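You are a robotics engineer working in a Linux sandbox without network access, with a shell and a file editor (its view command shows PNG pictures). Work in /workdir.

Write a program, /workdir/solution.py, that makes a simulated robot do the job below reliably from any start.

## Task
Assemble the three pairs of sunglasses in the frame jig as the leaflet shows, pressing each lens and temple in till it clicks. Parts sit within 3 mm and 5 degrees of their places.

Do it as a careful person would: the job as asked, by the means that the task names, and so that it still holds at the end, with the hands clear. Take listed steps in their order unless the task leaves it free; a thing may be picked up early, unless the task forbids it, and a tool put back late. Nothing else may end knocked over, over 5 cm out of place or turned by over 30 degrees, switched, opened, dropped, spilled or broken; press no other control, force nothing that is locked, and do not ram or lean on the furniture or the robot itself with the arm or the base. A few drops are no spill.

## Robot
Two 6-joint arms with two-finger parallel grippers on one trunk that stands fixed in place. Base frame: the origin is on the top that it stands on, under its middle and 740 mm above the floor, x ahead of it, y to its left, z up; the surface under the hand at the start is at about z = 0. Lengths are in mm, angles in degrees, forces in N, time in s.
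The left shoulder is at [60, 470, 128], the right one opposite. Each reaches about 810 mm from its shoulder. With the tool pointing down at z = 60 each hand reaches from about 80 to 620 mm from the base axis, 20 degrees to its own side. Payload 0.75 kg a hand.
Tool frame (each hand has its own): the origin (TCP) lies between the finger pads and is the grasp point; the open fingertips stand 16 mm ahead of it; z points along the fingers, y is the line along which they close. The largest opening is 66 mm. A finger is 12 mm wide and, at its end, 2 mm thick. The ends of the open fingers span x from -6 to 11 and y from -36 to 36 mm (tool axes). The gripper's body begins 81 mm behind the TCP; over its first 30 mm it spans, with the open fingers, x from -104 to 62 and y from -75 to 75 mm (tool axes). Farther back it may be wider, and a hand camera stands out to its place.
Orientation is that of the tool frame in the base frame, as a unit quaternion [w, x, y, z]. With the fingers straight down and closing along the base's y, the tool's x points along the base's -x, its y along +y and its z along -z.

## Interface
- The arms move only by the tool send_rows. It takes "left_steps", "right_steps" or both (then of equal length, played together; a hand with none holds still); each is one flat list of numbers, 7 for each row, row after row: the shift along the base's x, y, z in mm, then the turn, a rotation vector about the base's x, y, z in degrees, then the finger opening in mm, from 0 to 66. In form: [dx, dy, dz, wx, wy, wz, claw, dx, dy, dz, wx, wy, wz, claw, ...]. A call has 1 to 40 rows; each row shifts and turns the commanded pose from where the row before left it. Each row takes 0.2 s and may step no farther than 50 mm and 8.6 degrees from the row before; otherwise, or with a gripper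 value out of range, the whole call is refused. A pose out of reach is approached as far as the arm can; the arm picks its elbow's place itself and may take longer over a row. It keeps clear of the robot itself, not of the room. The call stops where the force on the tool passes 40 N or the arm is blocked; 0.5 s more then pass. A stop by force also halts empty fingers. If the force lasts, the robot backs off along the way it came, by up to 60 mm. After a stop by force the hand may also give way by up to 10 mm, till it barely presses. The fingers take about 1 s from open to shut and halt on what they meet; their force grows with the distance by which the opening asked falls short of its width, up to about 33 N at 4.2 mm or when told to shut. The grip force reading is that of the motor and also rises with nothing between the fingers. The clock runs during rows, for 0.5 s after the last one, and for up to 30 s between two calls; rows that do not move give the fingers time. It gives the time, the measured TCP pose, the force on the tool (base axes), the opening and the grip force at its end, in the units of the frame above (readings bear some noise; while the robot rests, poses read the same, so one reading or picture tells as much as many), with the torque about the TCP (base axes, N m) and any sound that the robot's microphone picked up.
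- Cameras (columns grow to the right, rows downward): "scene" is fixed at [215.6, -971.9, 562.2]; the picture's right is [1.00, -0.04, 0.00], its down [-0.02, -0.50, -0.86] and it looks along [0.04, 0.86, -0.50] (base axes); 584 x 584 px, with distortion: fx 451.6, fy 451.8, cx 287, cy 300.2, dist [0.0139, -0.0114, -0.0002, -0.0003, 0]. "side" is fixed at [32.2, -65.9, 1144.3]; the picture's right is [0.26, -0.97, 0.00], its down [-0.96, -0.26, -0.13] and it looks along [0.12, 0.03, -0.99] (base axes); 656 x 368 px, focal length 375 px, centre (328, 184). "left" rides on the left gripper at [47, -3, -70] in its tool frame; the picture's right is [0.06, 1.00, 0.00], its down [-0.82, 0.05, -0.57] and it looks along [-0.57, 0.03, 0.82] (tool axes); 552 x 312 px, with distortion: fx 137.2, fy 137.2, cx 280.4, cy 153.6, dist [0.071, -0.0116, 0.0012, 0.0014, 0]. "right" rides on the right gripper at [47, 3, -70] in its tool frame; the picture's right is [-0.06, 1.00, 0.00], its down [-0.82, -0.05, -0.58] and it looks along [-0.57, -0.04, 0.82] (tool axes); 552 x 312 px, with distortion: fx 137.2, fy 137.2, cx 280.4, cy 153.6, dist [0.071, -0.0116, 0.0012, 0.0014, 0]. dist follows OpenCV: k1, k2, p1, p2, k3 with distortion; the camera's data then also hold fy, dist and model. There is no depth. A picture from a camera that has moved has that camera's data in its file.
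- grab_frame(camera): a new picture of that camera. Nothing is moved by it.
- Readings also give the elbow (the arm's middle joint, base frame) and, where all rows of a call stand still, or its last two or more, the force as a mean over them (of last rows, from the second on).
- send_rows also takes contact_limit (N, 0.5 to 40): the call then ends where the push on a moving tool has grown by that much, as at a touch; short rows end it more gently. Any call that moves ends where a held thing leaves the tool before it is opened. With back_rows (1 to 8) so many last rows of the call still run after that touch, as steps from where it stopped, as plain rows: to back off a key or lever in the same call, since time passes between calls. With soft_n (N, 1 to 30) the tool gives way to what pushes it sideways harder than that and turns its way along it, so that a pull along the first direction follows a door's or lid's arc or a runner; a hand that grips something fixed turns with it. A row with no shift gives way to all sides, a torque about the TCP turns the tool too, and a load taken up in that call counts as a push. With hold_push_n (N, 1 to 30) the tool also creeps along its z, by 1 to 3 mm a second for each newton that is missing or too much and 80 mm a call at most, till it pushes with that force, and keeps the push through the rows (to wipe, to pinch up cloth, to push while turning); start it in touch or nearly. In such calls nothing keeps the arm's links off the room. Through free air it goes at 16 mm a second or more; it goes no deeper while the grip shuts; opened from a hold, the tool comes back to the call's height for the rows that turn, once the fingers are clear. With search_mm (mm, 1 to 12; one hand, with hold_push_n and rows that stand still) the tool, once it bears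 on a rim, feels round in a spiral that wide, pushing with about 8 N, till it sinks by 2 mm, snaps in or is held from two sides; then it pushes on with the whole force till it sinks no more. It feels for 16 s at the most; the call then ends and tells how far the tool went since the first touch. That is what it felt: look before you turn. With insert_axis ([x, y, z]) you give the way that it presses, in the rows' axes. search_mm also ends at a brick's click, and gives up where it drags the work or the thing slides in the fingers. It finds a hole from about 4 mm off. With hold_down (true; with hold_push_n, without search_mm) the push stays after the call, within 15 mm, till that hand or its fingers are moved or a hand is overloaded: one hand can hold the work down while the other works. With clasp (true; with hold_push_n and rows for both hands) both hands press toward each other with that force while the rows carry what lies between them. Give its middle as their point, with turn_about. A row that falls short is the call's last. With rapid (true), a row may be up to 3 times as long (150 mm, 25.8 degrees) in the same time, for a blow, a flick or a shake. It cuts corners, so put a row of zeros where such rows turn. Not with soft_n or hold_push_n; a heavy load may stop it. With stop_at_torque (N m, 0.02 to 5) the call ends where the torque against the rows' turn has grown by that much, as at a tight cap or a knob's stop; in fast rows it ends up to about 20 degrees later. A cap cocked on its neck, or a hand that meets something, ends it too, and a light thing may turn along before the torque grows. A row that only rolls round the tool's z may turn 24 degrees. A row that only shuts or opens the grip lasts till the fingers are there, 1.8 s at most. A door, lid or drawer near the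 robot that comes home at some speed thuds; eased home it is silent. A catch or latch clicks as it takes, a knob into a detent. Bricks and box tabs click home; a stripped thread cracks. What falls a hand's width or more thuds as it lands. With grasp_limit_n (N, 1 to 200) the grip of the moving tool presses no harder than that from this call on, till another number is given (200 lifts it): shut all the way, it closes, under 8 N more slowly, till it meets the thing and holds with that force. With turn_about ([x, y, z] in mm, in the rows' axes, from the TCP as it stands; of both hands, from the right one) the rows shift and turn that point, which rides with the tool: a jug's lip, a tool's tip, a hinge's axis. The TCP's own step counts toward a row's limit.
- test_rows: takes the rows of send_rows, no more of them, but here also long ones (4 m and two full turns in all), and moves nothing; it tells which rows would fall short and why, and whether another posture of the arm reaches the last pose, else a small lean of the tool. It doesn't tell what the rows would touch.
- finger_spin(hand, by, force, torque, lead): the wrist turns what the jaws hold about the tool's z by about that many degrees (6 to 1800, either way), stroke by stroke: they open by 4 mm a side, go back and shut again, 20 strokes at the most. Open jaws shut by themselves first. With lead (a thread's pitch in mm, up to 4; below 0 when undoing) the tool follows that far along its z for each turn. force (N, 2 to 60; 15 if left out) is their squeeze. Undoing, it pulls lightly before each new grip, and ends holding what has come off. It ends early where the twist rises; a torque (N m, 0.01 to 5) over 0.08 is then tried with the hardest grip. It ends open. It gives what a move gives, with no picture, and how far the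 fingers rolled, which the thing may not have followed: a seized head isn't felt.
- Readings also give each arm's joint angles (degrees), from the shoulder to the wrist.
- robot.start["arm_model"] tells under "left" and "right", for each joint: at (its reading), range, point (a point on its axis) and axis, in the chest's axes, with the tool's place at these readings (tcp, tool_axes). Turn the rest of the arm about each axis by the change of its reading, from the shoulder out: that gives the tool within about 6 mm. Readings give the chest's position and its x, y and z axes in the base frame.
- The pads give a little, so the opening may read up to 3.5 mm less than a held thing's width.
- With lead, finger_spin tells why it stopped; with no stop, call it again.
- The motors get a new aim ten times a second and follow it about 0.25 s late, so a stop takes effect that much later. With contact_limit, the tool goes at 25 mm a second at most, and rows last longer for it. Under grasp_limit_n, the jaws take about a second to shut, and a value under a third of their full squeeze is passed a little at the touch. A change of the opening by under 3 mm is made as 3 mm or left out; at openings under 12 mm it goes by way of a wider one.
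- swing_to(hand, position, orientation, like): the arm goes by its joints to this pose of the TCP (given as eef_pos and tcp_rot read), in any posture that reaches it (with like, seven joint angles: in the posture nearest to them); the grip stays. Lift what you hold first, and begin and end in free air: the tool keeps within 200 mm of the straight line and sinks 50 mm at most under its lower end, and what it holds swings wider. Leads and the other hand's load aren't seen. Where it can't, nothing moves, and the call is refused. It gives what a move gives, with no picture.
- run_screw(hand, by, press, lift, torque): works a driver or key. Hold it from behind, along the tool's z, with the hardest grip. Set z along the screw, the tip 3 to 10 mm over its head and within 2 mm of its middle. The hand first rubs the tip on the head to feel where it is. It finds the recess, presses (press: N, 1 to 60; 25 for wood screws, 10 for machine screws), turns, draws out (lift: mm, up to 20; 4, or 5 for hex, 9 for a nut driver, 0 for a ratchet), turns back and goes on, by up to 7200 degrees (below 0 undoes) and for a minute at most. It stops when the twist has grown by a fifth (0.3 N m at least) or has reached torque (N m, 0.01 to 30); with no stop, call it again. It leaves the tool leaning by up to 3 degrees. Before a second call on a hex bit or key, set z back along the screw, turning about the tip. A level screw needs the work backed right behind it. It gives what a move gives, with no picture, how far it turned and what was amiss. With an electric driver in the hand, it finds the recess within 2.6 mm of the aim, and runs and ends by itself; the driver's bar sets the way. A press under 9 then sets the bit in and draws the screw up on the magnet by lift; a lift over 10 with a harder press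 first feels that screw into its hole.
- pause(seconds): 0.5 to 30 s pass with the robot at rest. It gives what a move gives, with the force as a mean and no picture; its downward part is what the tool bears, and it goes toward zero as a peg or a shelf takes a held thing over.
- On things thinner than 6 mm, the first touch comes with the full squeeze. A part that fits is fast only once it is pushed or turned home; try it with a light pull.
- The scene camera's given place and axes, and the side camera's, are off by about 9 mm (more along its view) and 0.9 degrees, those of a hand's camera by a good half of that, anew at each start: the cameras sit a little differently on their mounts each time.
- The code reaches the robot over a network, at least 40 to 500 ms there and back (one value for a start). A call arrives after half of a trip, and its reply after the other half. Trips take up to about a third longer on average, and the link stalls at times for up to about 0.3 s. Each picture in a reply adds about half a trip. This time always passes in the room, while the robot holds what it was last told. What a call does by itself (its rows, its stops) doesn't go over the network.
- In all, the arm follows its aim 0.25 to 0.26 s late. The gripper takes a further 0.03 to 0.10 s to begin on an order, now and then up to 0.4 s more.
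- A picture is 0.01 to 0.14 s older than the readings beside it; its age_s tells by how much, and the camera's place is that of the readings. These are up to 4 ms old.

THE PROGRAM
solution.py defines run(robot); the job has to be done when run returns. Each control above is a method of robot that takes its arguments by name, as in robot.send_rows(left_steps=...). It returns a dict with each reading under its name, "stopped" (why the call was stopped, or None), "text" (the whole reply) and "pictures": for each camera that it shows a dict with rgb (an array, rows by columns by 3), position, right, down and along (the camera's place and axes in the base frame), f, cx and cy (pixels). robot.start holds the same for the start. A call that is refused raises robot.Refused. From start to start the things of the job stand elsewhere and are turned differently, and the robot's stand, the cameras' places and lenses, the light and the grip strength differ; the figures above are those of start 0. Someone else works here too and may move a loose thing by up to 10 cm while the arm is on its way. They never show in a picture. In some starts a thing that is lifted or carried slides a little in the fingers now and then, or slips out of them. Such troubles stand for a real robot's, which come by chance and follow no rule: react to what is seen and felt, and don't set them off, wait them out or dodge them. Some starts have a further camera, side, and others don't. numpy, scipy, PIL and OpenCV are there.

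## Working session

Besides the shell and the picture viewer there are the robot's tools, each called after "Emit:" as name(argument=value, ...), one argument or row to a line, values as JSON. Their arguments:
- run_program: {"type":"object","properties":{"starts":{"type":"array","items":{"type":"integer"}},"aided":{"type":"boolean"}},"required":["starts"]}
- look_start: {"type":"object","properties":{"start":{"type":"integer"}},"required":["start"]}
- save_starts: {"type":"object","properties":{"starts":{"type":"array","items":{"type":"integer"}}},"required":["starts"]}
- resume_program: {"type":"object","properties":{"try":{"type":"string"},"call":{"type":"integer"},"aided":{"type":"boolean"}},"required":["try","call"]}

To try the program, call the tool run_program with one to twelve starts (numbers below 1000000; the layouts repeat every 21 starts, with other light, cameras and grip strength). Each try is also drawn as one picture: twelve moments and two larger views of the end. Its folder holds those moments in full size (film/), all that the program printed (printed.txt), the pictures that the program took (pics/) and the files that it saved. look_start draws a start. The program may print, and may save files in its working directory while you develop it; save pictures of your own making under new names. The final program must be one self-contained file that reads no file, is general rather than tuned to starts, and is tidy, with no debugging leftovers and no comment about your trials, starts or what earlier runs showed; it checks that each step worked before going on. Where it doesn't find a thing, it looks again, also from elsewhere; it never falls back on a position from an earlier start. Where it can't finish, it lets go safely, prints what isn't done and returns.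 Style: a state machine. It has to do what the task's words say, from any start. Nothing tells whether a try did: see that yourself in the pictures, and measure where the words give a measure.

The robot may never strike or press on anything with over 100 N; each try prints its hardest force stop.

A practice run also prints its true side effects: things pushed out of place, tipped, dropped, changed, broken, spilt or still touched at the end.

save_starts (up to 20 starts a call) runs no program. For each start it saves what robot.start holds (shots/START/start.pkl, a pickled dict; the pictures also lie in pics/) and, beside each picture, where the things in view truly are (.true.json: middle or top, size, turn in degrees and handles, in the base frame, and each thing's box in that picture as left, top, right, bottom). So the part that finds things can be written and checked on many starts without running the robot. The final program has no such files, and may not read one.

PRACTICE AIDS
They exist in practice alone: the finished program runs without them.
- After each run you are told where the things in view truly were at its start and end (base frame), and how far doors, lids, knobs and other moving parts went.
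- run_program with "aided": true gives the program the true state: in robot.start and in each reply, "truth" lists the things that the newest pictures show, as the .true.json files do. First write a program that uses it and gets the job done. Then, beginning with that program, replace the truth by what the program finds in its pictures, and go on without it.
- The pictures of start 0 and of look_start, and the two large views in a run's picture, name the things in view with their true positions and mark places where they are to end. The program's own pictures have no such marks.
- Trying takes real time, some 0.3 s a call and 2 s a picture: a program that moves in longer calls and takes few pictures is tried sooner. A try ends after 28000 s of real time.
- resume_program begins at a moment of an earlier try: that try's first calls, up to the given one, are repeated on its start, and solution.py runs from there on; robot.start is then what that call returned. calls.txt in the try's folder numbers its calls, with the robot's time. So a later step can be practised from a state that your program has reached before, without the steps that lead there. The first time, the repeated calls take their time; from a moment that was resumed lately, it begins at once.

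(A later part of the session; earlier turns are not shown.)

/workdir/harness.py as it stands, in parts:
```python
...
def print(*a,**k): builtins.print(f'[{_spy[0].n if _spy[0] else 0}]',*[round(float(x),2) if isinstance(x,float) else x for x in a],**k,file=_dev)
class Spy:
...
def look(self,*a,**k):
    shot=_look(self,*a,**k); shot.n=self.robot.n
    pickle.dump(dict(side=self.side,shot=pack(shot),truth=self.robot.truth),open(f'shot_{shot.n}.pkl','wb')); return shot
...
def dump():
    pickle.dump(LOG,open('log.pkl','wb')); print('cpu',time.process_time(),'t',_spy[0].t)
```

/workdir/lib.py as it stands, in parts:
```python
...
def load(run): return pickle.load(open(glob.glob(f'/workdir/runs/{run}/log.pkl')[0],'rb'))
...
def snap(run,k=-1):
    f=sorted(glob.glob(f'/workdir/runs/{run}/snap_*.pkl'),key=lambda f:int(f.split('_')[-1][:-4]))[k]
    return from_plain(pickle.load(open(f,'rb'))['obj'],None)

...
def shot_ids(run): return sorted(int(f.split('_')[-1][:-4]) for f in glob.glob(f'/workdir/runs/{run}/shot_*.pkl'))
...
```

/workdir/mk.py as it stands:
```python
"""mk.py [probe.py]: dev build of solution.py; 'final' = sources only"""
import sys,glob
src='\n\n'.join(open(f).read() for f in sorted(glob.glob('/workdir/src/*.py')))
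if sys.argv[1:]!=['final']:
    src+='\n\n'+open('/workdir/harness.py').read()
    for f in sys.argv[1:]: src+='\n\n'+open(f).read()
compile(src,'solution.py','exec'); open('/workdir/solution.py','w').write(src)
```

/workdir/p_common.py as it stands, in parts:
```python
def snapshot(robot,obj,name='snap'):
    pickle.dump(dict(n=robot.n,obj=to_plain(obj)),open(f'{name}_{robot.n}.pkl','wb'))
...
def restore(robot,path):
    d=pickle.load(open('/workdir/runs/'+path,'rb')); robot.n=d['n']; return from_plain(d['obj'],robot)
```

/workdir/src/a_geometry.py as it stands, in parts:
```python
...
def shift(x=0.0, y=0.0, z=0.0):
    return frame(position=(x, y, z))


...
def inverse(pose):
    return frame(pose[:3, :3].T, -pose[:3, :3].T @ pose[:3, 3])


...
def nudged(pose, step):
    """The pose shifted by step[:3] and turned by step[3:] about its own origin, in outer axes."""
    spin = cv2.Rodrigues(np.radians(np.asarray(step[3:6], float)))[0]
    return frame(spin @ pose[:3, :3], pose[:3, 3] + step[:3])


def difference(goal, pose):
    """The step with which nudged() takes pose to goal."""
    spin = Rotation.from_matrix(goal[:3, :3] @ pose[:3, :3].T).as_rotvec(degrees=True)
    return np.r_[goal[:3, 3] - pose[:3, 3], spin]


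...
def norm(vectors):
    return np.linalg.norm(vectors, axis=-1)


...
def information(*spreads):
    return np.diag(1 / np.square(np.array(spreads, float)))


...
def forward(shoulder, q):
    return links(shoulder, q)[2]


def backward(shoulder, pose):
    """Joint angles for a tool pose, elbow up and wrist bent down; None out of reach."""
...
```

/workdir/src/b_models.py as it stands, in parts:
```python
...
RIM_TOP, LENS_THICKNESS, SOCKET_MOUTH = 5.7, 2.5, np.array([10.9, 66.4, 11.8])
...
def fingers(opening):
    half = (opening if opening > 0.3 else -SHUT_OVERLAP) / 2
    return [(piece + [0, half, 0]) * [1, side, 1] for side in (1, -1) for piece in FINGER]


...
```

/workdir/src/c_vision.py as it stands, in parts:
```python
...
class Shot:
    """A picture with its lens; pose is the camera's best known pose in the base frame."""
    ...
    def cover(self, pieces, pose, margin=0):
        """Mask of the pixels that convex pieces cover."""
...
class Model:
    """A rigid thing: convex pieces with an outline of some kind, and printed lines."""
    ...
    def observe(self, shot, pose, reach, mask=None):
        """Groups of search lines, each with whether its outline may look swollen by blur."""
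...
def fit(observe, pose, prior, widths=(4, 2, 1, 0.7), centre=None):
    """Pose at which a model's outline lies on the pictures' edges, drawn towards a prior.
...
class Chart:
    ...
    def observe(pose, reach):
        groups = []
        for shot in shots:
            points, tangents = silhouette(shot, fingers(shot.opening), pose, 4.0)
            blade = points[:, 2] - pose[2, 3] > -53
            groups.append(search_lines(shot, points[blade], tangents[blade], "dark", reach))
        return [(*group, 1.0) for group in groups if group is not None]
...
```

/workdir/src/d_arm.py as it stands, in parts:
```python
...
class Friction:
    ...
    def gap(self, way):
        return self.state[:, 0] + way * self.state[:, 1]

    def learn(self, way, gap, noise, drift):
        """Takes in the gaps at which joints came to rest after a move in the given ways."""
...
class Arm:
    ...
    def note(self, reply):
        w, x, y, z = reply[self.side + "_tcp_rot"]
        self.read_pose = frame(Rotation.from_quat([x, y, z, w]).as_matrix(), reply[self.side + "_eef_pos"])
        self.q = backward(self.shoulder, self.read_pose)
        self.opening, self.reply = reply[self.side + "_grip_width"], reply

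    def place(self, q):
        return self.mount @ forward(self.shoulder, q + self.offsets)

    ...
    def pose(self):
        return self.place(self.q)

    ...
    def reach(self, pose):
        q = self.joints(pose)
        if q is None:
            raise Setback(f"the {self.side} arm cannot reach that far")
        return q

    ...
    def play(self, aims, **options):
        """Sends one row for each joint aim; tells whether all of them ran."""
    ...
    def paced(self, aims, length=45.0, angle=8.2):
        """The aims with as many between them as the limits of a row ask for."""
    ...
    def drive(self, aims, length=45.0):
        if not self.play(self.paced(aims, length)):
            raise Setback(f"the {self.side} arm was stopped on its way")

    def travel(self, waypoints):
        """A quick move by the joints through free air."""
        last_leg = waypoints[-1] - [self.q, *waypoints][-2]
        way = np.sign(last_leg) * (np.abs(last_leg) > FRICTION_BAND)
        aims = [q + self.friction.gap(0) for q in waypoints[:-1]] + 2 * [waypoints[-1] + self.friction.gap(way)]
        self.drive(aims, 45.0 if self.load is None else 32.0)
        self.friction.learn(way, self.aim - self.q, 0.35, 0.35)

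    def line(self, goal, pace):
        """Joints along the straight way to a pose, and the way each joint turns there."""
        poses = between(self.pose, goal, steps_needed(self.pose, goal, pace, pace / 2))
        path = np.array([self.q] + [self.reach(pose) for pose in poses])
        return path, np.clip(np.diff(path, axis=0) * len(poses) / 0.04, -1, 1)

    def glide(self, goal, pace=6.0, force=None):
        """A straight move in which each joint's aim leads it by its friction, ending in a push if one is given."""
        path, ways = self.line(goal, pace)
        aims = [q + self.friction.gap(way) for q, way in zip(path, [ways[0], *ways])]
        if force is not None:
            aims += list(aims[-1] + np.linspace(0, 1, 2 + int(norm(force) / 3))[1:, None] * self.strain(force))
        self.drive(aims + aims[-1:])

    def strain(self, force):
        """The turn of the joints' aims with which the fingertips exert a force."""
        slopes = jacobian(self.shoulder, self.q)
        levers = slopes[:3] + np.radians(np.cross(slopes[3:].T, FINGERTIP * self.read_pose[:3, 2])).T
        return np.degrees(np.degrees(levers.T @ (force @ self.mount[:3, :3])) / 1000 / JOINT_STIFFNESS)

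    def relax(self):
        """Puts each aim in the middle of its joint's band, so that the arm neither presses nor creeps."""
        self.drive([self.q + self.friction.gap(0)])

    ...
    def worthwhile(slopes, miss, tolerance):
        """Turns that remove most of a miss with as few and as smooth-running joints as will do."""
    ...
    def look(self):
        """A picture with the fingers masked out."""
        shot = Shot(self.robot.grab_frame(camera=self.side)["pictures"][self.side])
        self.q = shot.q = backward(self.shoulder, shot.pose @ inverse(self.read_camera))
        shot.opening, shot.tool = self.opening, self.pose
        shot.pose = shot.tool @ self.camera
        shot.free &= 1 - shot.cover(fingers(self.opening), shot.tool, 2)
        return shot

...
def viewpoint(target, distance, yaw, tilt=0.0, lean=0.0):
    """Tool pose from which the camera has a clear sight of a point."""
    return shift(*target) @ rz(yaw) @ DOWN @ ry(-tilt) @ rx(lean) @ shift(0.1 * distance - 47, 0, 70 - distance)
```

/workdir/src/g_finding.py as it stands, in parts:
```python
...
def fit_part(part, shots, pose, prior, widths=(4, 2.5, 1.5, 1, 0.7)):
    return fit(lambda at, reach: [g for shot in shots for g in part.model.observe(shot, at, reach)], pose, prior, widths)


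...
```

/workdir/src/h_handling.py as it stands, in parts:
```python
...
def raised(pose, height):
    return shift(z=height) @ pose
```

View /workdir/v/a.png

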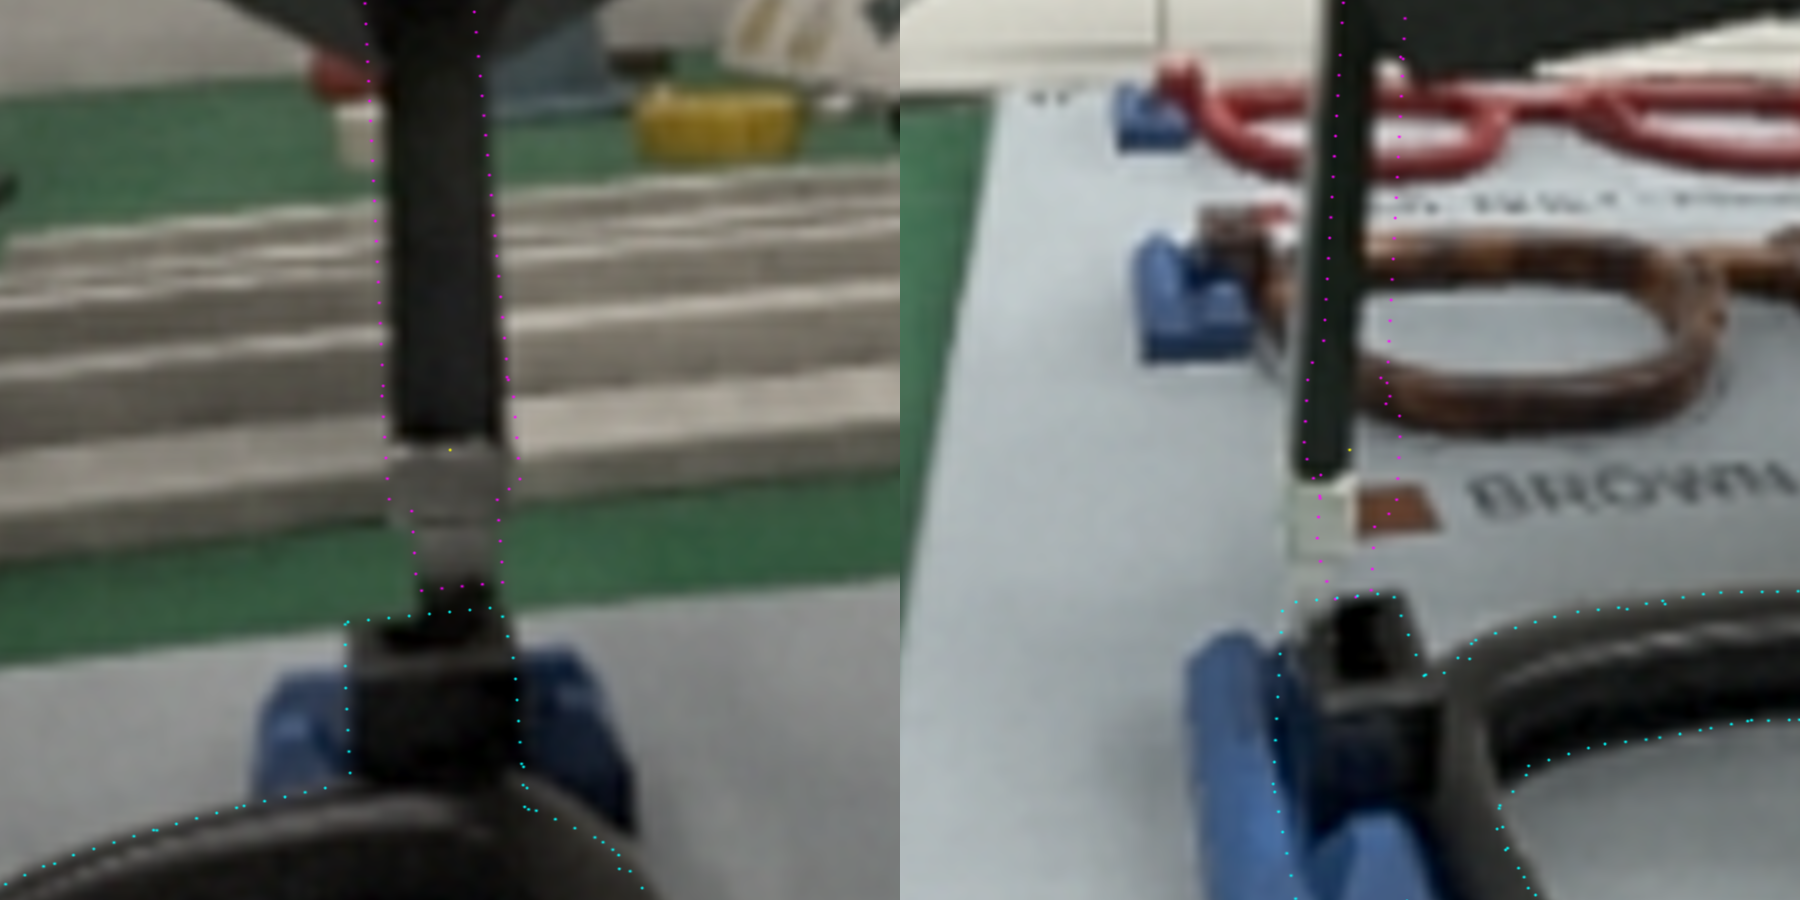

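```bash
cd /workdir; cat > p_ins.py <<'E'
def unpack(d):
    s=Shot.__new__(Shot); s.__dict__.update(d); s.rgb=s.rgb.astype(np.float32); return s
def shot_at(run,n): return unpack(pickle.load(open(f'/workdir/runs/{run}/shot_{n}.pkl','rb'))['shot'])
def socket_pose(front,side): return front.pose@shift(SOCKET_MOUTH[0],side*SOCKET_MOUTH[1],SOCKET_MOUTH[2])
def measure_plug(R,front,side,shots,spread=1.5):
    part=R.load; was=R.pose@inverse(R.grip); fixed=[]; sc=[]
    for s in shots:
        b=copy.copy(s); b.free=s.free&(1-s.cover(part.model.pieces,was,2))
        g=fit_part(front,[b],front.pose,information(1.5,1.5,1.5,.4,.4,.4),(3,2,1,.7)); c=copy.copy(s); c.pose=front.pose@inverse(g.pose)@s.pose; fixed.append(c); sc.append(round(g.score,2))
    low=Model(part.model.pieces[2:])
    f=fit(lambda T,r:[g for s in fixed for g in low.observe(s,T,r)],was,information(*[spread]*3,*[spread]*2,2*spread),(4,2.5,1.5,1,.7) if spread>1 else (2,1,.7))
    print('plug',[s.n for s in shots],sc,f.score,'at',difference(f.pose,socket_pose(front,side)),'moved',difference(f.pose,was))
    R.grip=inverse(f.pose)@R.pose
def tip_slopes(arm,tip):
    return np.array([difference(arm.place(arm.q+.01*e)@shift(*tip),arm.pose@shift(*tip)) for e in np.eye(6)]).T*100
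def align(arm,mouth,height,tol=.25,steps=10):
    tip=inverse(arm.grip)[:3,3]
    for step in range(steps+1):
        J=tip_slopes(arm,tip); miss=difference(mouth,arm.pose@inverse(arm.grip))
        W=np.diag([1,1,.12,.15,.15,.15]); W[:2,2]=-J[:2,1]/J[2,1]
        e=W@miss; e[2]+=W[2,2]*height
        print('   align',e/np.diag(W),norm(e))
        if (norm(e[:2])<tol and norm(e)<2*tol) or step==steps: break
        turns=arm.worthwhile(W@J,e,tol); way,before=np.sign(turns),arm.q
        aim=arm.q+turns+arm.friction.gap(way)
        arm.drive([aim-[0,.45*(way[1] or 1),0,0,0,0],aim,aim]); moved=arm.q-before; print('      ',turns,moved)
        way=np.where(way==0,np.sign(moved)*(np.abs(moved)>.15),way); arm.friction.learn(way,arm.aim-arm.q,.1,.12)
def peck(arm,mouth,depth=2.5):
    where=lambda:difference(arm.pose@inverse(arm.grip),mouth)
    J=tip_slopes(arm,inverse(arm.grip)[:3,3]); per=1/J[2,1]; e2=np.eye(6)[1]
    q0=arm.q; z0=where()[2]; base=q0+arm.friction.gap(e2)
    for d in np.arange(z0-1,z0+depth+5,1.3):
        aim=base-e2*per*d; arm.drive([aim-e2*.4,aim,aim]); w=where(); print('   peck',round(d-z0,1),w,arm.q-q0,arm.reply['right_force'])
        if w[2]<-depth: return True
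    return False
def shove(arm,mouth,top=36):
    base=arm.q+arm.friction.gap(arm.line(raised(arm.pose,-1),6)[1][-1]); z0=(arm.pose@inverse(arm.grip))[2,3]
    for F in range(3,top+1,3):
        aim=base+arm.strain(np.array([0,0,-F*1.])); ok=arm.play(arm.paced([aim,aim,aim]))
        print('  F',F,difference(arm.pose@inverse(arm.grip),mouth),arm.reply[arm.side+'_force'],arm.opening,arm.reply.get('heard'))
        if arm.reply.get('heard') or not ok: break
    arm.relax()
E
cat > p9.py <<'E'
def run(robot):
  robot=Spy(robot)
  try:
    room=restore(robot,'016_start15/snap_195.pkl'); F={p.colour:p for p in room.parts[:3]}; L,R=room.arms; part=R.load; front=F[part.colour]
    Sh=[shot_at('016_start15',n) for n in (189,191,193,195)]
    f=fit_part(part,Sh,Sh[0].tool@inverse(R.grip),information(3,3,3,8,8,8),(8,6,4,2,1,.7)); R.grip=inverse(f.pose)@Sh[0].tool
    S=socket_pose(front,1)
    L.travel([L.reach(viewpoint(S[:3,3]+[0,0,5],120,-15,55))])
    measure_plug(R,front,1,[R.look(),L.look()]); align(R,S,3.5)
    measure_plug(R,front,1,[R.look(),L.look()],.7); align(R,S,3); measure_plug(R,front,1,[R.look(),L.look()],.7); snapshot(robot,room)
    ok=peck(R,S); measure_plug(R,front,1,[R.look(),L.look()],.7); snapshot(robot,room)
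    if ok: shove(R,S); measure_plug(R,front,1,[R.look(),L.look()],.7); snapshot(robot,room)
  except Exception: print(traceback.format_exc())
  finally: dump()
E
python mk.py p_common.py p_exp.py p_ins.py p9.py
```

```text
(no output)
```

Emit:
resume_program(
  try="016_start15",
  call=195,
)

```text
start 15: the program ran to its end; ended at 368 s after 30 calls; force stops 0; side effects: sun black left temple is still touched; picture: runs/018_start15/film.png
truly, at the start (base frame, mm): black sunglass front middle [334.0, -17.0, 18.0], turned -97.0 degrees; brown sunglass front middle [332.0, 335.0, 19.0], turned 139.0 degrees; red sunglass front middle [157.0, 144.0, 10.0], turned -150.0 degrees; green left-hand lens middle [430.0, -143.0, 25.0], turned -90.0 degrees; green right-hand lens middle [430.0, -217.0, 25.0], turned -90.0 degrees; orange left-hand lens middle [278.0, -143.0, 25.0], turned -90.0 degrees; orange right-hand lens middle [278.0, -217.0, 25.0], turned -90.0 degrees; grey left-hand lens middle [354.0, -143.0, 25.0], turned -90.0 degrees; grey right-hand lens middle [354.0, -217.0, 25.0], turned -90.0 degrees; black left-hand plug-in temple middle [140.0, -217.0, 4.0], turned -158.0 degrees; black right-hand plug-in temple middle [383.0, -302.0, 38.0], turned 9.0 degrees; brown left-hand plug-in temple middle [531.0, -286.0, 4.0], turned -61.0 degrees; brown right-hand plug-in temple middle [462.0, -460.0, 3.0], turned 100.0 degrees; red left-hand plug-in temple middle [203.0, -41.0, 4.0], turned -48.0 degrees; red right-hand plug-in temple middle [507.0, -415.0, 3.0], turned 66.0 degrees; lens rest middle [355.0, -180.0, 12.0], turned -90.0 degrees
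truly, at the end (base frame, mm): black sunglass front middle [275.0, 21.0, 18.0], turned -90.0 degrees; brown sunglass front middle [355.0, 19.0, 18.0], turned -90.0 degrees; red sunglass front middle [436.0, 19.0, 18.0], turned -90.0 degrees; green left-hand lens middle [430.0, -143.0, 25.0], turned -90.0 degrees; green right-hand lens middle [430.0, -217.0, 25.0], turned -90.0 degrees; orange left-hand lens middle [278.0, -143.0, 25.0], turned -90.0 degrees; orange right-hand lens middle [278.0, -217.0, 25.0], turned -90.0 degrees; grey left-hand lens middle [354.0, -143.0, 25.0], turned -90.0 degrees; grey right-hand lens middle [354.0, -217.0, 25.0], turned -90.0 degrees; black left-hand plug-in temple middle [274.0, 84.0, 98.0], turned -93.0 degrees; black right-hand plug-in temple middle [383.0, -302.0, 38.0], turned 9.0 degrees; brown left-hand plug-in temple middle [531.0, -286.0, 4.0], turned -61.0 degrees; brown right-hand plug-in temple middle [462.0, -460.0, 3.0], turned 100.0 degrees; red left-hand plug-in temple middle [203.0, -41.0, 4.0], turned -48.0 degrees; red right-hand plug-in temple middle [507.0, -415.0, 3.0], turned 66.0 degrees; front rest middle [319.0, 251.0, 9.0], turned -88.0 degrees
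```

```bash
cd /workdir; r=$(ls runs | tail -1); cut -c1-240 runs/$r/dev.txt
```

```text
[198] plug [197, 198] [0.94, 0.92] 0.95 at [-1.48 -5.14  2.79  1.37  1.05  3.53] moved [-0.07  1.66 -1.23  0.3   1.35  0.34]
[198]    align [ 1.74  5.54  0.71 -1.37 -1.05 -3.53] 5.84
[199]        [ 1.93 -0.53  0.    2.27 -5.18  0.  ] [ 1.65 -0.51  0.09  2.17 -4.94  0.61]
[199]    align [-0.88  2.11  0.61 -0.36 -0.66  0.29] 2.29
[200]        [ 0.47  0.    0.    1.19 -0.67 -1.57] [ 0.33 -0.03  0.02  1.38 -0.93 -1.91]
[200]    align [-2.6   0.88  0.11 -0.42  0.47  0.58] 2.75
[201]        [ 0.24  0.    0.   -0.14  0.    0.32] [ 0.06 -0.05 -0.03 -0.88 -0.11  1.01]
[201]    align [-1.73  1.32  0.66 -0.11  0.28  0.56] 2.18
[202]        [ 0.22  0.    0.    0.57  0.   -0.52] [-0.02  0.03 -0.03  0.2   0.15 -0.33]
[202]    align [-1.66  0.94  0.32 -0.25  0.37  0.42] 1.92
[203]        [0.17 0.   0.   0.3  0.   0.  ] [ 0.12 -0.04  0.08  0.49 -0.36 -0.2 ]
[203]    align [-1.82  0.81  0.38 -0.24  0.34  0.79] 2.0
[204]        [0.19 0.   0.   0.   0.   0.  ] [-0.    0.02  0.04  0.56  0.06 -0.46]
[204]    align [-1.92  0.51  0.15 -0.41  0.31  0.86] 1.99
[205]        [ 0.    0.    0.   -0.15  0.51  0.  ] [-0.02  0.03 -0.02 -0.73  0.24  0.37]
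[205]    align [-0.92  0.78  0.85 -0.24  0.37  0.43] 1.21
[206]        [ 0.    0.    0.    0.51  0.34 -0.4 ] [-0.02 -0.05  0.12  1.21  0.16 -1.46]
[206]    align [-1.35  0.24 -0.54 -0.69  0.72  0.35] 1.38
[207]        [ 0.    0.11 -0.56 -2.73  0.    3.31] [-0.1   0.1  -0.27 -2.    0.18  2.72]
[207]    align [-0.23  0.84  0.8  -0.22 -0.28  0.42] 0.88
[208]        [ 0.1   0.    0.    0.6   0.   -0.97] [ 0.08  0.01 -0.06  0.8  -0.22 -1.29]
[208]    align [-1.37 -0.04 -0.12 -0.43  0.41  0.36] 1.38
[210] plug [209, 210] [0.96, 0.93] 0.96 at [ 2.43  0.09  2.74  0.04 -0.29 -0.67] moved [-1.04 -0.34 -0.07 -0.56  0.08 -0.22]
[210]    align [-2.19  0.31  0.26 -0.04  0.29  0.67] 2.22
[211]        [ 0.    0.    0.   -0.43  0.57  0.  ] [ 0.05 -0.15  0.06 -0.09  0.55 -0.32]
[211]    align [ 0.33 -0.23 -1.62 -0.35  0.44 -0.02] 0.46
[212]        [ 0.    0.13  0.    0.   -0.19  0.55] [-0.08 -0.01  0.08 -0.95  0.03  1.62]
[212]    align [ 1.1   1.12  0.04  0.04 -0.38  0.24] 1.57
[213]        [ 0.    0.17  0.    1.4   0.   -1.35] [ 0.06  0.03  0.    1.89 -0.13 -1.74]
[213]    align [-0.26 -0.45 -1.73 -0.57 -0.1   0.6 ] 0.57
[214]        [ 0.    0.1   0.   -0.59  0.    0.2 ] [-0.1   0.17 -0.1  -0.91  0.29  0.57]
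[214]    align [ 0.14 -0.04  0.09 -0.3  -0.15  0.19] 0.16
[216] plug [215, 216] [0.95, 0.93] 0.96 at [ 2.11  0.36  2.16  0.41  0.11 -0.25] moved [-0.05  0.19 -0.06 -0.05 -0.02  0.17]
[217]    peck -1.0 [ 0.29  1.24  2.68  0.49  0.31 -0.2 ] [ 0.17 -0.03 -0.    0.09  0.02  0.18] [-1.9, -3.6, 4.5]
[218]    peck 0.3 [ 0.93  1.74  2.62  0.77  0.23 -0.25] [ 0.13  0.08  0.04  0.98  0.16 -0.75] [-1.8, -4.1, 5.6]
[219]    peck 1.6 [ 0.52  1.47  2.5   0.53  0.27 -0.13] [ 0.14  0.05 -0.07  0.12  0.1   0.06] [-1.0, -5.1, 5.6]
[220]    peck 2.9 [ 0.67  1.74  2.53  0.61  0.34 -0.09] [ 0.1   0.11 -0.15  0.13  0.23  0.07] [0.4, -0.8, 5.4]
[221]    peck 4.2 [ 0.94  2.1   2.53  0.71  0.3  -0.21] [ 0.13  0.15 -0.14  0.59  0.17 -0.31] [-0.9, -2.2, 7.4]
[222]    peck 5.5 [ 1.04  2.67  2.55  0.94  0.27 -0.32] [ 0.17  0.21 -0.06  1.5   0.19 -1.14] [0.8, 0.0, 6.5]
[223]    peck 6.8 [ 1.23  2.99  2.56  0.98  0.31 -0.39] [ 0.18  0.26 -0.11  1.61  0.16 -1.16] [-2.4, -4.8, 8.9]
[225] plug [224, 225] [0.94, 0.93] 0.94 at [ 3.3   2.19  1.61  0.73  0.2  -0.8 ] moved [ 0.28 -0.64 -0.38 -0.43 -0.11 -0.33]
[225] cpu 0.82 t 368.0
```

```bash
cd /workdir; cat > t22.py <<'E'
from lib import *
run='018_start15'; room=snap(run,0); L,R=room.arms
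LOG=load(run); ev={e['n']:e for e in LOG}
for n in range(199,226):
    if n in ev:
        r=ev[n]['r']; R.note(r); print(n,r['t'],r['right_eef_pos'],r['right_tcp_rot'],R.q,r['right_joint angles'])
    else:
        s=shot_at(run,n)
        if s.side=='right': print(n,'shot',forward(R.shoulder,s.q)[:3,3],s.q)
E
python t22.py; ls runs/018_start15/pics | head; cat runs/018_start15/pics/$(ls runs/018_start15/pics | grep json | head -1)
```

```text
199 341.7 [279.9, 76.2, 73.1] [0.348, -0.61, 0.617, 0.354] [  59.48   29.2    99.16   98.11   26.38 -114.95] [59.5, 29.3, 0.0, 99.0, 97.9, 26.3, -114.8]
200 342.9 [280.6, 77.6, 73.7] [0.356, -0.612, 0.615, 0.348] [  59.81   29.16   99.18   99.48   25.45 -116.86] [59.8, 29.3, 0.0, 99.0, 99.4, 25.5, -116.8]
201 344.2 [279.9, 77.3, 73.2] [0.353, -0.612, 0.616, 0.347] [  59.86   29.12   99.15   98.6    25.34 -115.86] [59.8, 29.3, 0.0, 99.0, 98.6, 25.4, -115.9]
202 345.4 [279.8, 77.6, 73.5] [0.354, -0.613, 0.615, 0.348] [  59.85   29.15   99.12   98.8    25.49 -116.19] [59.9, 29.3, 0.0, 99.0, 98.8, 25.4, -116.3]
203 346.7 [279.9, 77.8, 73.5] [0.355, -0.611, 0.617, 0.347] [  59.97   29.11   99.2    99.3    25.13 -116.39] [60.0, 29.3, 0.0, 99.0, 99.1, 25.1, -116.3]
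204 348.0 [280.0, 78.0, 73.7] [0.356, -0.61, 0.617, 0.348] [  59.97   29.13   99.24   99.85   25.19 -116.85] [60.0, 29.3, 0.0, 99.1, 99.6, 25.1, -116.6]
205 349.3 [279.0, 77.7, 73.0] [0.354, -0.613, 0.615, 0.348] [  59.94   29.16   99.22   99.12   25.43 -116.47] [59.9, 29.3, 0.0, 99.1, 98.8, 25.5, -116.2]
206 350.6 [279.2, 78.1, 74.3] [-0.358, 0.613, -0.612, -0.349] [  59.93   29.12   99.34  100.33   25.59 -117.93] [59.9, 29.2, 0.0, 99.2, 100.4, 25.6, -118.0]
207 351.9 [278.9, 77.6, 73.0] [0.35, -0.611, 0.617, 0.351] [  59.82   29.22   99.06   98.32   25.77 -115.21] [59.8, 29.3, 0.0, 98.9, 98.0, 25.7, -115.0]
208 353.2 [279.5, 78.5, 73.9] [0.355, -0.613, 0.614, 0.349] [  59.9    29.23   99.01   99.12   25.56 -116.51] [59.9, 29.4, 0.0, 98.9, 99.1, 25.6, -116.5]
209 shot [281.27  78.24  73.05] [  59.68   29.44   98.96   99.66   25.8  -117.08]
211 354.9 [278.9, 78.7, 74.8] [-0.356, 0.615, -0.609, -0.353] [  59.73   29.29   99.01   99.57   26.35 -117.4 ] [59.7, 29.4, 0.0, 98.9, 99.5, 26.3, -117.4]
212 356.2 [278.7, 77.4, 73.2] [0.35, -0.612, 0.614, 0.354] [  59.65   29.29   99.1    98.62   26.39 -115.78] [59.7, 29.4, 0.0, 98.9, 98.3, 26.3, -115.6]
213 357.4 [279.8, 78.8, 74.9] [0.356, -0.609, 0.613, 0.355] [  59.72   29.32   99.1   100.51   26.25 -117.51] [59.7, 29.5, 0.0, 98.9, 100.5, 26.3, -117.5]
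214 358.7 [279.4, 78.3, 73.1] [0.353, -0.612, 0.612, 0.355] [  59.61   29.5    99.     99.6    26.54 -116.94] [59.7, 29.6, 0.0, 98.9, 99.8, 26.4, -117.1]
215 shot [281.33  77.92  72.4 ] [  59.43   29.65   99.02  100.31   26.62 -117.65]
217 360.5 [279.7, 78.7, 72.9] [0.354, -0.61, 0.613, 0.357] [  59.6    29.61   99.02  100.4    26.65 -117.48] [59.6, 29.7, 0.0, 98.9, 100.5, 26.6, -117.6]
218 361.7 [280.2, 79.0, 72.8] [0.356, -0.609, 0.612, 0.358] [  59.56   29.72   99.06  101.3    26.78 -118.4 ] [59.6, 29.8, 0.0, 98.9, 101.0, 26.6, -118.1]
219 363.0 [279.9, 78.9, 72.7] [0.354, -0.61, 0.612, 0.357] [  59.57   29.69   98.95  100.44   26.73 -117.59] [59.6, 29.8, 0.0, 98.8, 100.3, 26.8, -117.5]
220 364.2 [280.1, 79.1, 72.7] [0.354, -0.61, 0.612, 0.358] [  59.52   29.76   98.88  100.45   26.85 -117.58] [59.6, 29.9, 0.0, 98.8, 100.5, 26.8, -117.6]
221 365.5 [280.3, 79.4, 72.7] [0.355, -0.609, 0.612, 0.358] [  59.55   29.8    98.89  100.9    26.79 -117.97] [59.6, 29.9, 0.0, 98.8, 101.0, 26.8, -118.1]
222 366.8 [280.3, 79.8, 72.7] [0.357, -0.608, 0.612, 0.359] [  59.59   29.86   98.97  101.81   26.81 -118.79] [59.6, 30.0, 0.0, 98.8, 101.5, 26.8, -118.6]
223 368.0 [280.5, 80.1, 72.7] [0.357, -0.607, 0.612, 0.359] [  59.6    29.9    98.91  101.92   26.79 -118.81] [59.6, 30.0, 0.0, 98.8, 101.9, 26.8, -118.8]
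224 shot [282.25  79.82  72.1 ] [  59.39   30.08   98.85  102.34   27.02 -119.29]
232_left.json
232_left.png
234_right.json
234_right.png
235_left.json
235_left.png
246_right.json
246_right.png
247_left.json
247_left.png
{"position": [144.7, 115.0, 143.7], "right": [0.2502, 0.9658, -0.0683], "down": [-0.048, 0.0829, 0.9954], "along": [0.967, -0.2457, 0.0671], "f": 137.2, "cx": 280.4, "cy": 153.6, "fy": 137.2, "dist": [0.071, -0.0116, 0.0012, 0.0014, 0], "model": "radial", "age_s": 0.028}
```

```bash
cd /workdir; cat > t23.py <<'E'
from lib import *
for run in ('014_start15','014_start20','014_start6'):
    room=snap(run,0); ev={e['n']:e for e in load(run)}
    for A in room.arms:
        D=[]
        for n in shot_ids(run):
            s=shot_at(run,n)
            if s.side!=A.side or n-1 not in ev: continue
            A.note(ev[n-1]['r']); cam=forward(A.shoulder,s.q)@A.read_camera
            D.append((A.read_pose,cam))
        d=np.array([difference(inverse(t)@c,A.read_camera) for t,c in D])
        print(run,A.side,len(D),'tool-frame sd',d.std(0),'max',abs(d).max(0))
        def res(x): return np.concatenate([difference(nudged(t@nudged(A.read_camera,x[:6]),x[6:]),c)*[1,1,1,2,2,2] for t,c in D])
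        o=least_squares(res,np.zeros(12),loss='soft_l1',f_scale=.2); r=res(o.x).reshape(-1,6)/[1,1,1,2,2,2]; print('   ',o.x,'resid sd',r.std(0),np.median(abs(r),0))
E
python t23.py
```

```text
014_start15 left 33 tool-frame sd [0.73 0.51 0.27 0.11 0.07 0.06] max [1.67 1.63 0.72 0.29 0.24 0.21]
    [-0.41  0.7  -0.07  0.07 -0.15  0.01 -0.25 -0.97 -0.23  0.03  0.1   0.03] resid sd [0.2  0.23 0.17 0.07 0.05 0.07] [0.13 0.14 0.12 0.04 0.04 0.05]
014_start15 right 18 tool-frame sd [0.48 0.61 0.23 0.07 0.08 0.04] max [1.52 1.73 0.89 0.14 0.22 0.12]
    [ 0.74 -0.7  -0.22  0.11 -0.1  -0.07  0.88  0.63 -0.33  0.03  0.11 -0.03] resid sd [0.12 0.21 0.11 0.05 0.04 0.03] [0.1  0.15 0.1  0.04 0.02 0.02]
014_start20 left 32 tool-frame sd [0.51 0.72 0.32 0.08 0.09 0.07] max [1.37 1.56 0.98 0.23 0.25 0.21]
    [-0.63 -0.33  0.05  0.12 -0.13  0.09 -0.87  0.43 -0.02  0.1   0.07  0.02] resid sd [0.17 0.17 0.21 0.03 0.04 0.06] [0.13 0.07 0.14 0.02 0.03 0.04]
014_start20 right 16 tool-frame sd [0.61 0.33 0.33 0.05 0.08 0.05] max [1.85 1.03 1.   0.12 0.26 0.15]
    [ 0.51  1.2  -0.44  0.13 -0.08  0.09  0.57 -1.07 -0.53  0.09  0.07  0.04] resid sd [0.15 0.13 0.13 0.05 0.03 0.04] [0.05 0.11 0.08 0.03 0.02 0.04]
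014_start6 left 23 tool-frame sd [0.57 0.6  0.38 0.06 0.06 0.07] max [1.55 1.29 1.11 0.17 0.14 0.28]
    [ 0.79 -0.02 -0.15 -0.01  0.03 -0.02  0.89  0.1   0.07 -0.01 -0.   -0.09] resid sd [0.21 0.29 0.36 0.05 0.06 0.07] [0.18 0.16 0.17 0.03 0.04 0.03]
014_start6 right 16 tool-frame sd [0.58 0.27 0.24 0.04 0.04 0.04] max [1.44 0.62 0.47 0.11 0.08 0.13]
    [-0.77 -0.68 -0.36  0.03  0.03 -0.13 -0.82  0.58 -0.38 -0.01 -0.01 -0.07] resid sd [0.2  0.18 0.18 0.04 0.04 0.04] [0.12 0.09 0.15 0.03 0.03 0.04]
```

```bash
cd /workdir; python - <<'E'
s=open('src/d_arm.py').read()
s=s.replace("""        self.q = shot.q = backward(self.shoulder, shot.pose @ inverse(self.read_camera))
        shot.opening, shot.tool = self.opening, self.pose
""","""        shot.q, shot.opening, shot.tool = self.q, self.opening, self.pose
""")
open('src/d_arm.py','w').write(s)
E
cat > p9.py <<'E'
def swing(arm,aim):
    goal=forward(arm.shoulder,aim); x,y,z,w=Rotation.from_matrix(goal[:3,:3]).as_quat().tolist()
    arm.note(arm.robot.swing_to(hand=arm.side,position=goal[:3,3].tolist(),orientation=[w,x,y,z],like=arm.reply[arm.side+'_joint angles'])); arm.command=goal
def run(robot):
  robot=Spy(robot)
  try:
    room=restore(robot,'018_start15/snap_216.pkl'); F={p.colour:p for p in room.parts[:3]}; L,R=room.arms; part=R.load; front=F[part.colour]
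    try: swing(R,R.aim); print('low swing ok',R.reply['t'])
    except robot.Refused as e: print('refused',e)
    R.glide(raised(R.pose,12)); print(R.friction.state.T)
    for method in ('swing','rows'):
        for j,st in ((0,.08),(4,.12),(1,.3)):
            base=R.q+R.friction.gap(0); q0=R.q; P0=R.pose; print(method,j)
            for k in (0,1,2,3,4,5,4,2,0,-2,-3,-4,-5):
                aim=base+np.eye(6)[j]*st*k
                if method=='swing': swing(R,aim)
                else: R.drive([aim-[0,.45*(-1 if j==1 and k<5 else 1),0,0,0,0],aim,aim])
                print(round(st*k,2),R.q-q0,difference(R.pose,P0)[:3],R.reply['t'])
  except Exception: print(traceback.format_exc())
  finally: dump()
E
python mk.py p_common.py p_exp.py p_ins.py p9.py
```

```text
(no output)
```

Emit:
resume_program(
  try="018_start15",
  call=216,
)

```text
start 15: the program ran to its end; ended at 362 s after 3 calls; force stops 0; side effects: sun black left temple is still touched; picture: runs/019_start15/film.png
truly, at the start (base frame, mm): black sunglass front middle [334.0, -17.0, 18.0], turned -97.0 degrees; brown sunglass front middle [332.0, 335.0, 19.0], turned 139.0 degrees; red sunglass front middle [157.0, 144.0, 10.0], turned -150.0 degrees; green left-hand lens middle [430.0, -143.0, 25.0], turned -90.0 degrees; green right-hand lens middle [430.0, -217.0, 25.0], turned -90.0 degrees; orange left-hand lens middle [278.0, -143.0, 25.0], turned -90.0 degrees; orange right-hand lens middle [278.0, -217.0, 25.0], turned -90.0 degrees; grey left-hand lens middle [354.0, -143.0, 25.0], turned -90.0 degrees; grey right-hand lens middle [354.0, -217.0, 25.0], turned -90.0 degrees; black left-hand plug-in temple middle [140.0, -217.0, 4.0], turned -158.0 degrees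; black right-hand plug-in temple middle [383.0, -302.0, 38.0], turned 9.0 degrees; brown left-hand plug-in temple middle [531.0, -286.0, 4.0], turned -61.0 degrees; brown right-hand plug-in temple middle [462.0, -460.0, 3.0], turned 100.0 degrees; red left-hand plug-in temple middle [203.0, -41.0, 4.0], turned -48.0 degrees; red right-hand plug-in temple middle [507.0, -415.0, 3.0], turned 66.0 degrees; lens rest middle [355.0, -180.0, 12.0], turned -90.0 degrees
truly, at the end (base frame, mm): black sunglass front middle [275.0, 20.0, 18.0], turned -90.0 degrees; brown sunglass front middle [355.0, 19.0, 18.0], turned -90.0 degrees; red sunglass front middle [436.0, 19.0, 18.0], turned -90.0 degrees; green left-hand lens middle [430.0, -143.0, 25.0], turned -90.0 degrees; green right-hand lens middle [430.0, -217.0, 25.0], turned -90.0 degrees; orange left-hand lens middle [278.0, -143.0, 25.0], turned -90.0 degrees; orange right-hand lens middle [278.0, -217.0, 25.0], turned -90.0 degrees; grey left-hand lens middle [354.0, -143.0, 25.0], turned -90.0 degrees; grey right-hand lens middle [354.0, -217.0, 25.0], turned -90.0 degrees; black left-hand plug-in temple middle [273.0, 82.0, 101.0], turned -92.0 degrees; black right-hand plug-in temple middle [383.0, -302.0, 38.0], turned 9.0 degrees; brown left-hand plug-in temple middle [531.0, -286.0, 4.0], turned -61.0 degrees; brown right-hand plug-in temple middle [462.0, -460.0, 3.0], turned 100.0 degrees; red left-hand plug-in temple middle [203.0, -41.0, 4.0], turned -48.0 degrees; red right-hand plug-in temple middle [507.0, -415.0, 3.0], turned 66.0 degrees; front rest middle [319.0, 251.0, 9.0], turned -88.0 degrees
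```

```bash
cd /workdir; r=$(ls runs | tail -1); cut -c1-240 runs/$r/dev.txt
```

```text
[217] low swing ok 360.0
[218] [[ 0.19 -0.9  -0.42  0.04  0.17  0.21]
 [ 0.24  0.81  0.43  0.12  0.12  0.11]]
[218] swing 0
[218] Traceback (most recent call last):
  File "solution.py", line 1412, in run
    if method=='swing': swing(R,aim)
                        ~~~~~^^^^^^^
  File "solution.py", line 1399, in swing
    arm.note(arm.robot.swing_to(hand=arm.side,position=goal[:3,3].tolist(),orientation=[w,x,y,z],like=arm.reply[arm.side+'_joint angles'])); arm.command=goal
             ~~~~~~~~~~~~~~~~~~^^^^^^^^^^^^^^^^^^^^^^^^^^^^^^^^^^^^^^^^^^^^^^^^^^^^^^^^^^^^^^^^^^^^^^^^^^^^^^^^^^^^^^^^^^^^^^^^^^^^^^^^^^^
  File "solution.py", line 1221, in g
    r=f(**kw); s.n+=1; s.t=r.get('t',s.t)
    return self._answer()
           ~~~~~~~~~~~~^^
Refused: it found no way there; nothing moved

[218] cpu 0.39 t 361.5
```

```bash
cd /workdir; python - <<'E'
s=open('p9.py').read()
s=s.replace("""    try: swing(R,R.aim); print('low swing ok',R.reply['t'])
    except robot.Refused as e: print('refused',e)
""","").replace("raised(R.pose,12)","raised(R.pose,25)").replace("('swing','rows')","('rows','swing')")
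s=s.replace("if method=='swing': swing(R,aim)","""if method=='swing':
                    try: swing(R,aim)
                    except robot.Refused as e: print('refused',e)""")
open('p9.py','w').write(s)
E
python mk.py p_common.py p_exp.py p_ins.py p9.py
```

```text
(no output)
```

Emit:
resume_program(
  try="018_start15",
  call=216,
)

```text
start 15: the program ran to its end; ended at 441 s after 79 calls; force stops 0; side effects: sun black left temple is still touched; picture: runs/020_start15/film.png
truly, at the start (base frame, mm): black sunglass front middle [334.0, -17.0, 18.0], turned -97.0 degrees; brown sunglass front middle [332.0, 335.0, 19.0], turned 139.0 degrees; red sunglass front middle [157.0, 144.0, 10.0], turned -150.0 degrees; green left-hand lens middle [430.0, -143.0, 25.0], turned -90.0 degrees; green right-hand lens middle [430.0, -217.0, 25.0], turned -90.0 degrees; orange left-hand lens middle [278.0, -143.0, 25.0], turned -90.0 degrees; orange right-hand lens middle [278.0, -217.0, 25.0], turned -90.0 degrees; grey left-hand lens middle [354.0, -143.0, 25.0], turned -90.0 degrees; grey right-hand lens middle [354.0, -217.0, 25.0], turned -90.0 degrees; black left-hand plug-in temple middle [140.0, -217.0, 4.0], turned -158.0 degrees; black right-hand plug-in temple middle [383.0, -302.0, 38.0], turned 9.0 degrees; brown left-hand plug-in temple middle [531.0, -286.0, 4.0], turned -61.0 degrees; brown right-hand plug-in temple middle [462.0, -460.0, 3.0], turned 100.0 degrees; red left-hand plug-in temple middle [203.0, -41.0, 4.0], turned -48.0 degrees; red right-hand plug-in temple middle [507.0, -415.0, 3.0], turned 66.0 degrees; lens rest middle [355.0, -180.0, 12.0], turned -90.0 degrees
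truly, at the end (base frame, mm): black sunglass front middle [275.0, 20.0, 18.0], turned -90.0 degrees; brown sunglass front middle [355.0, 19.0, 18.0], turned -90.0 degrees; red sunglass front middle [436.0, 19.0, 18.0], turned -90.0 degrees; green left-hand lens middle [430.0, -143.0, 25.0], turned -90.0 degrees; green right-hand lens middle [430.0, -217.0, 25.0], turned -90.0 degrees; orange left-hand lens middle [278.0, -143.0, 25.0], turned -90.0 degrees; orange right-hand lens middle [278.0, -217.0, 25.0], turned -90.0 degrees; grey left-hand lens middle [354.0, -143.0, 25.0], turned -90.0 degrees; grey right-hand lens middle [354.0, -217.0, 25.0], turned -90.0 degrees; black left-hand plug-in temple middle [269.0, 85.0, 115.0], turned -93.0 degrees; black right-hand plug-in temple middle [383.0, -302.0, 38.0], turned 9.0 degrees; brown left-hand plug-in temple middle [531.0, -286.0, 4.0], turned -61.0 degrees; brown right-hand plug-in temple middle [462.0, -460.0, 3.0], turned 100.0 degrees; red left-hand plug-in temple middle [203.0, -41.0, 4.0], turned -48.0 degrees; red right-hand plug-in temple middle [507.0, -415.0, 3.0], turned 66.0 degrees; front rest middle [319.0, 251.0, 9.0], turned -88.0 degrees
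```

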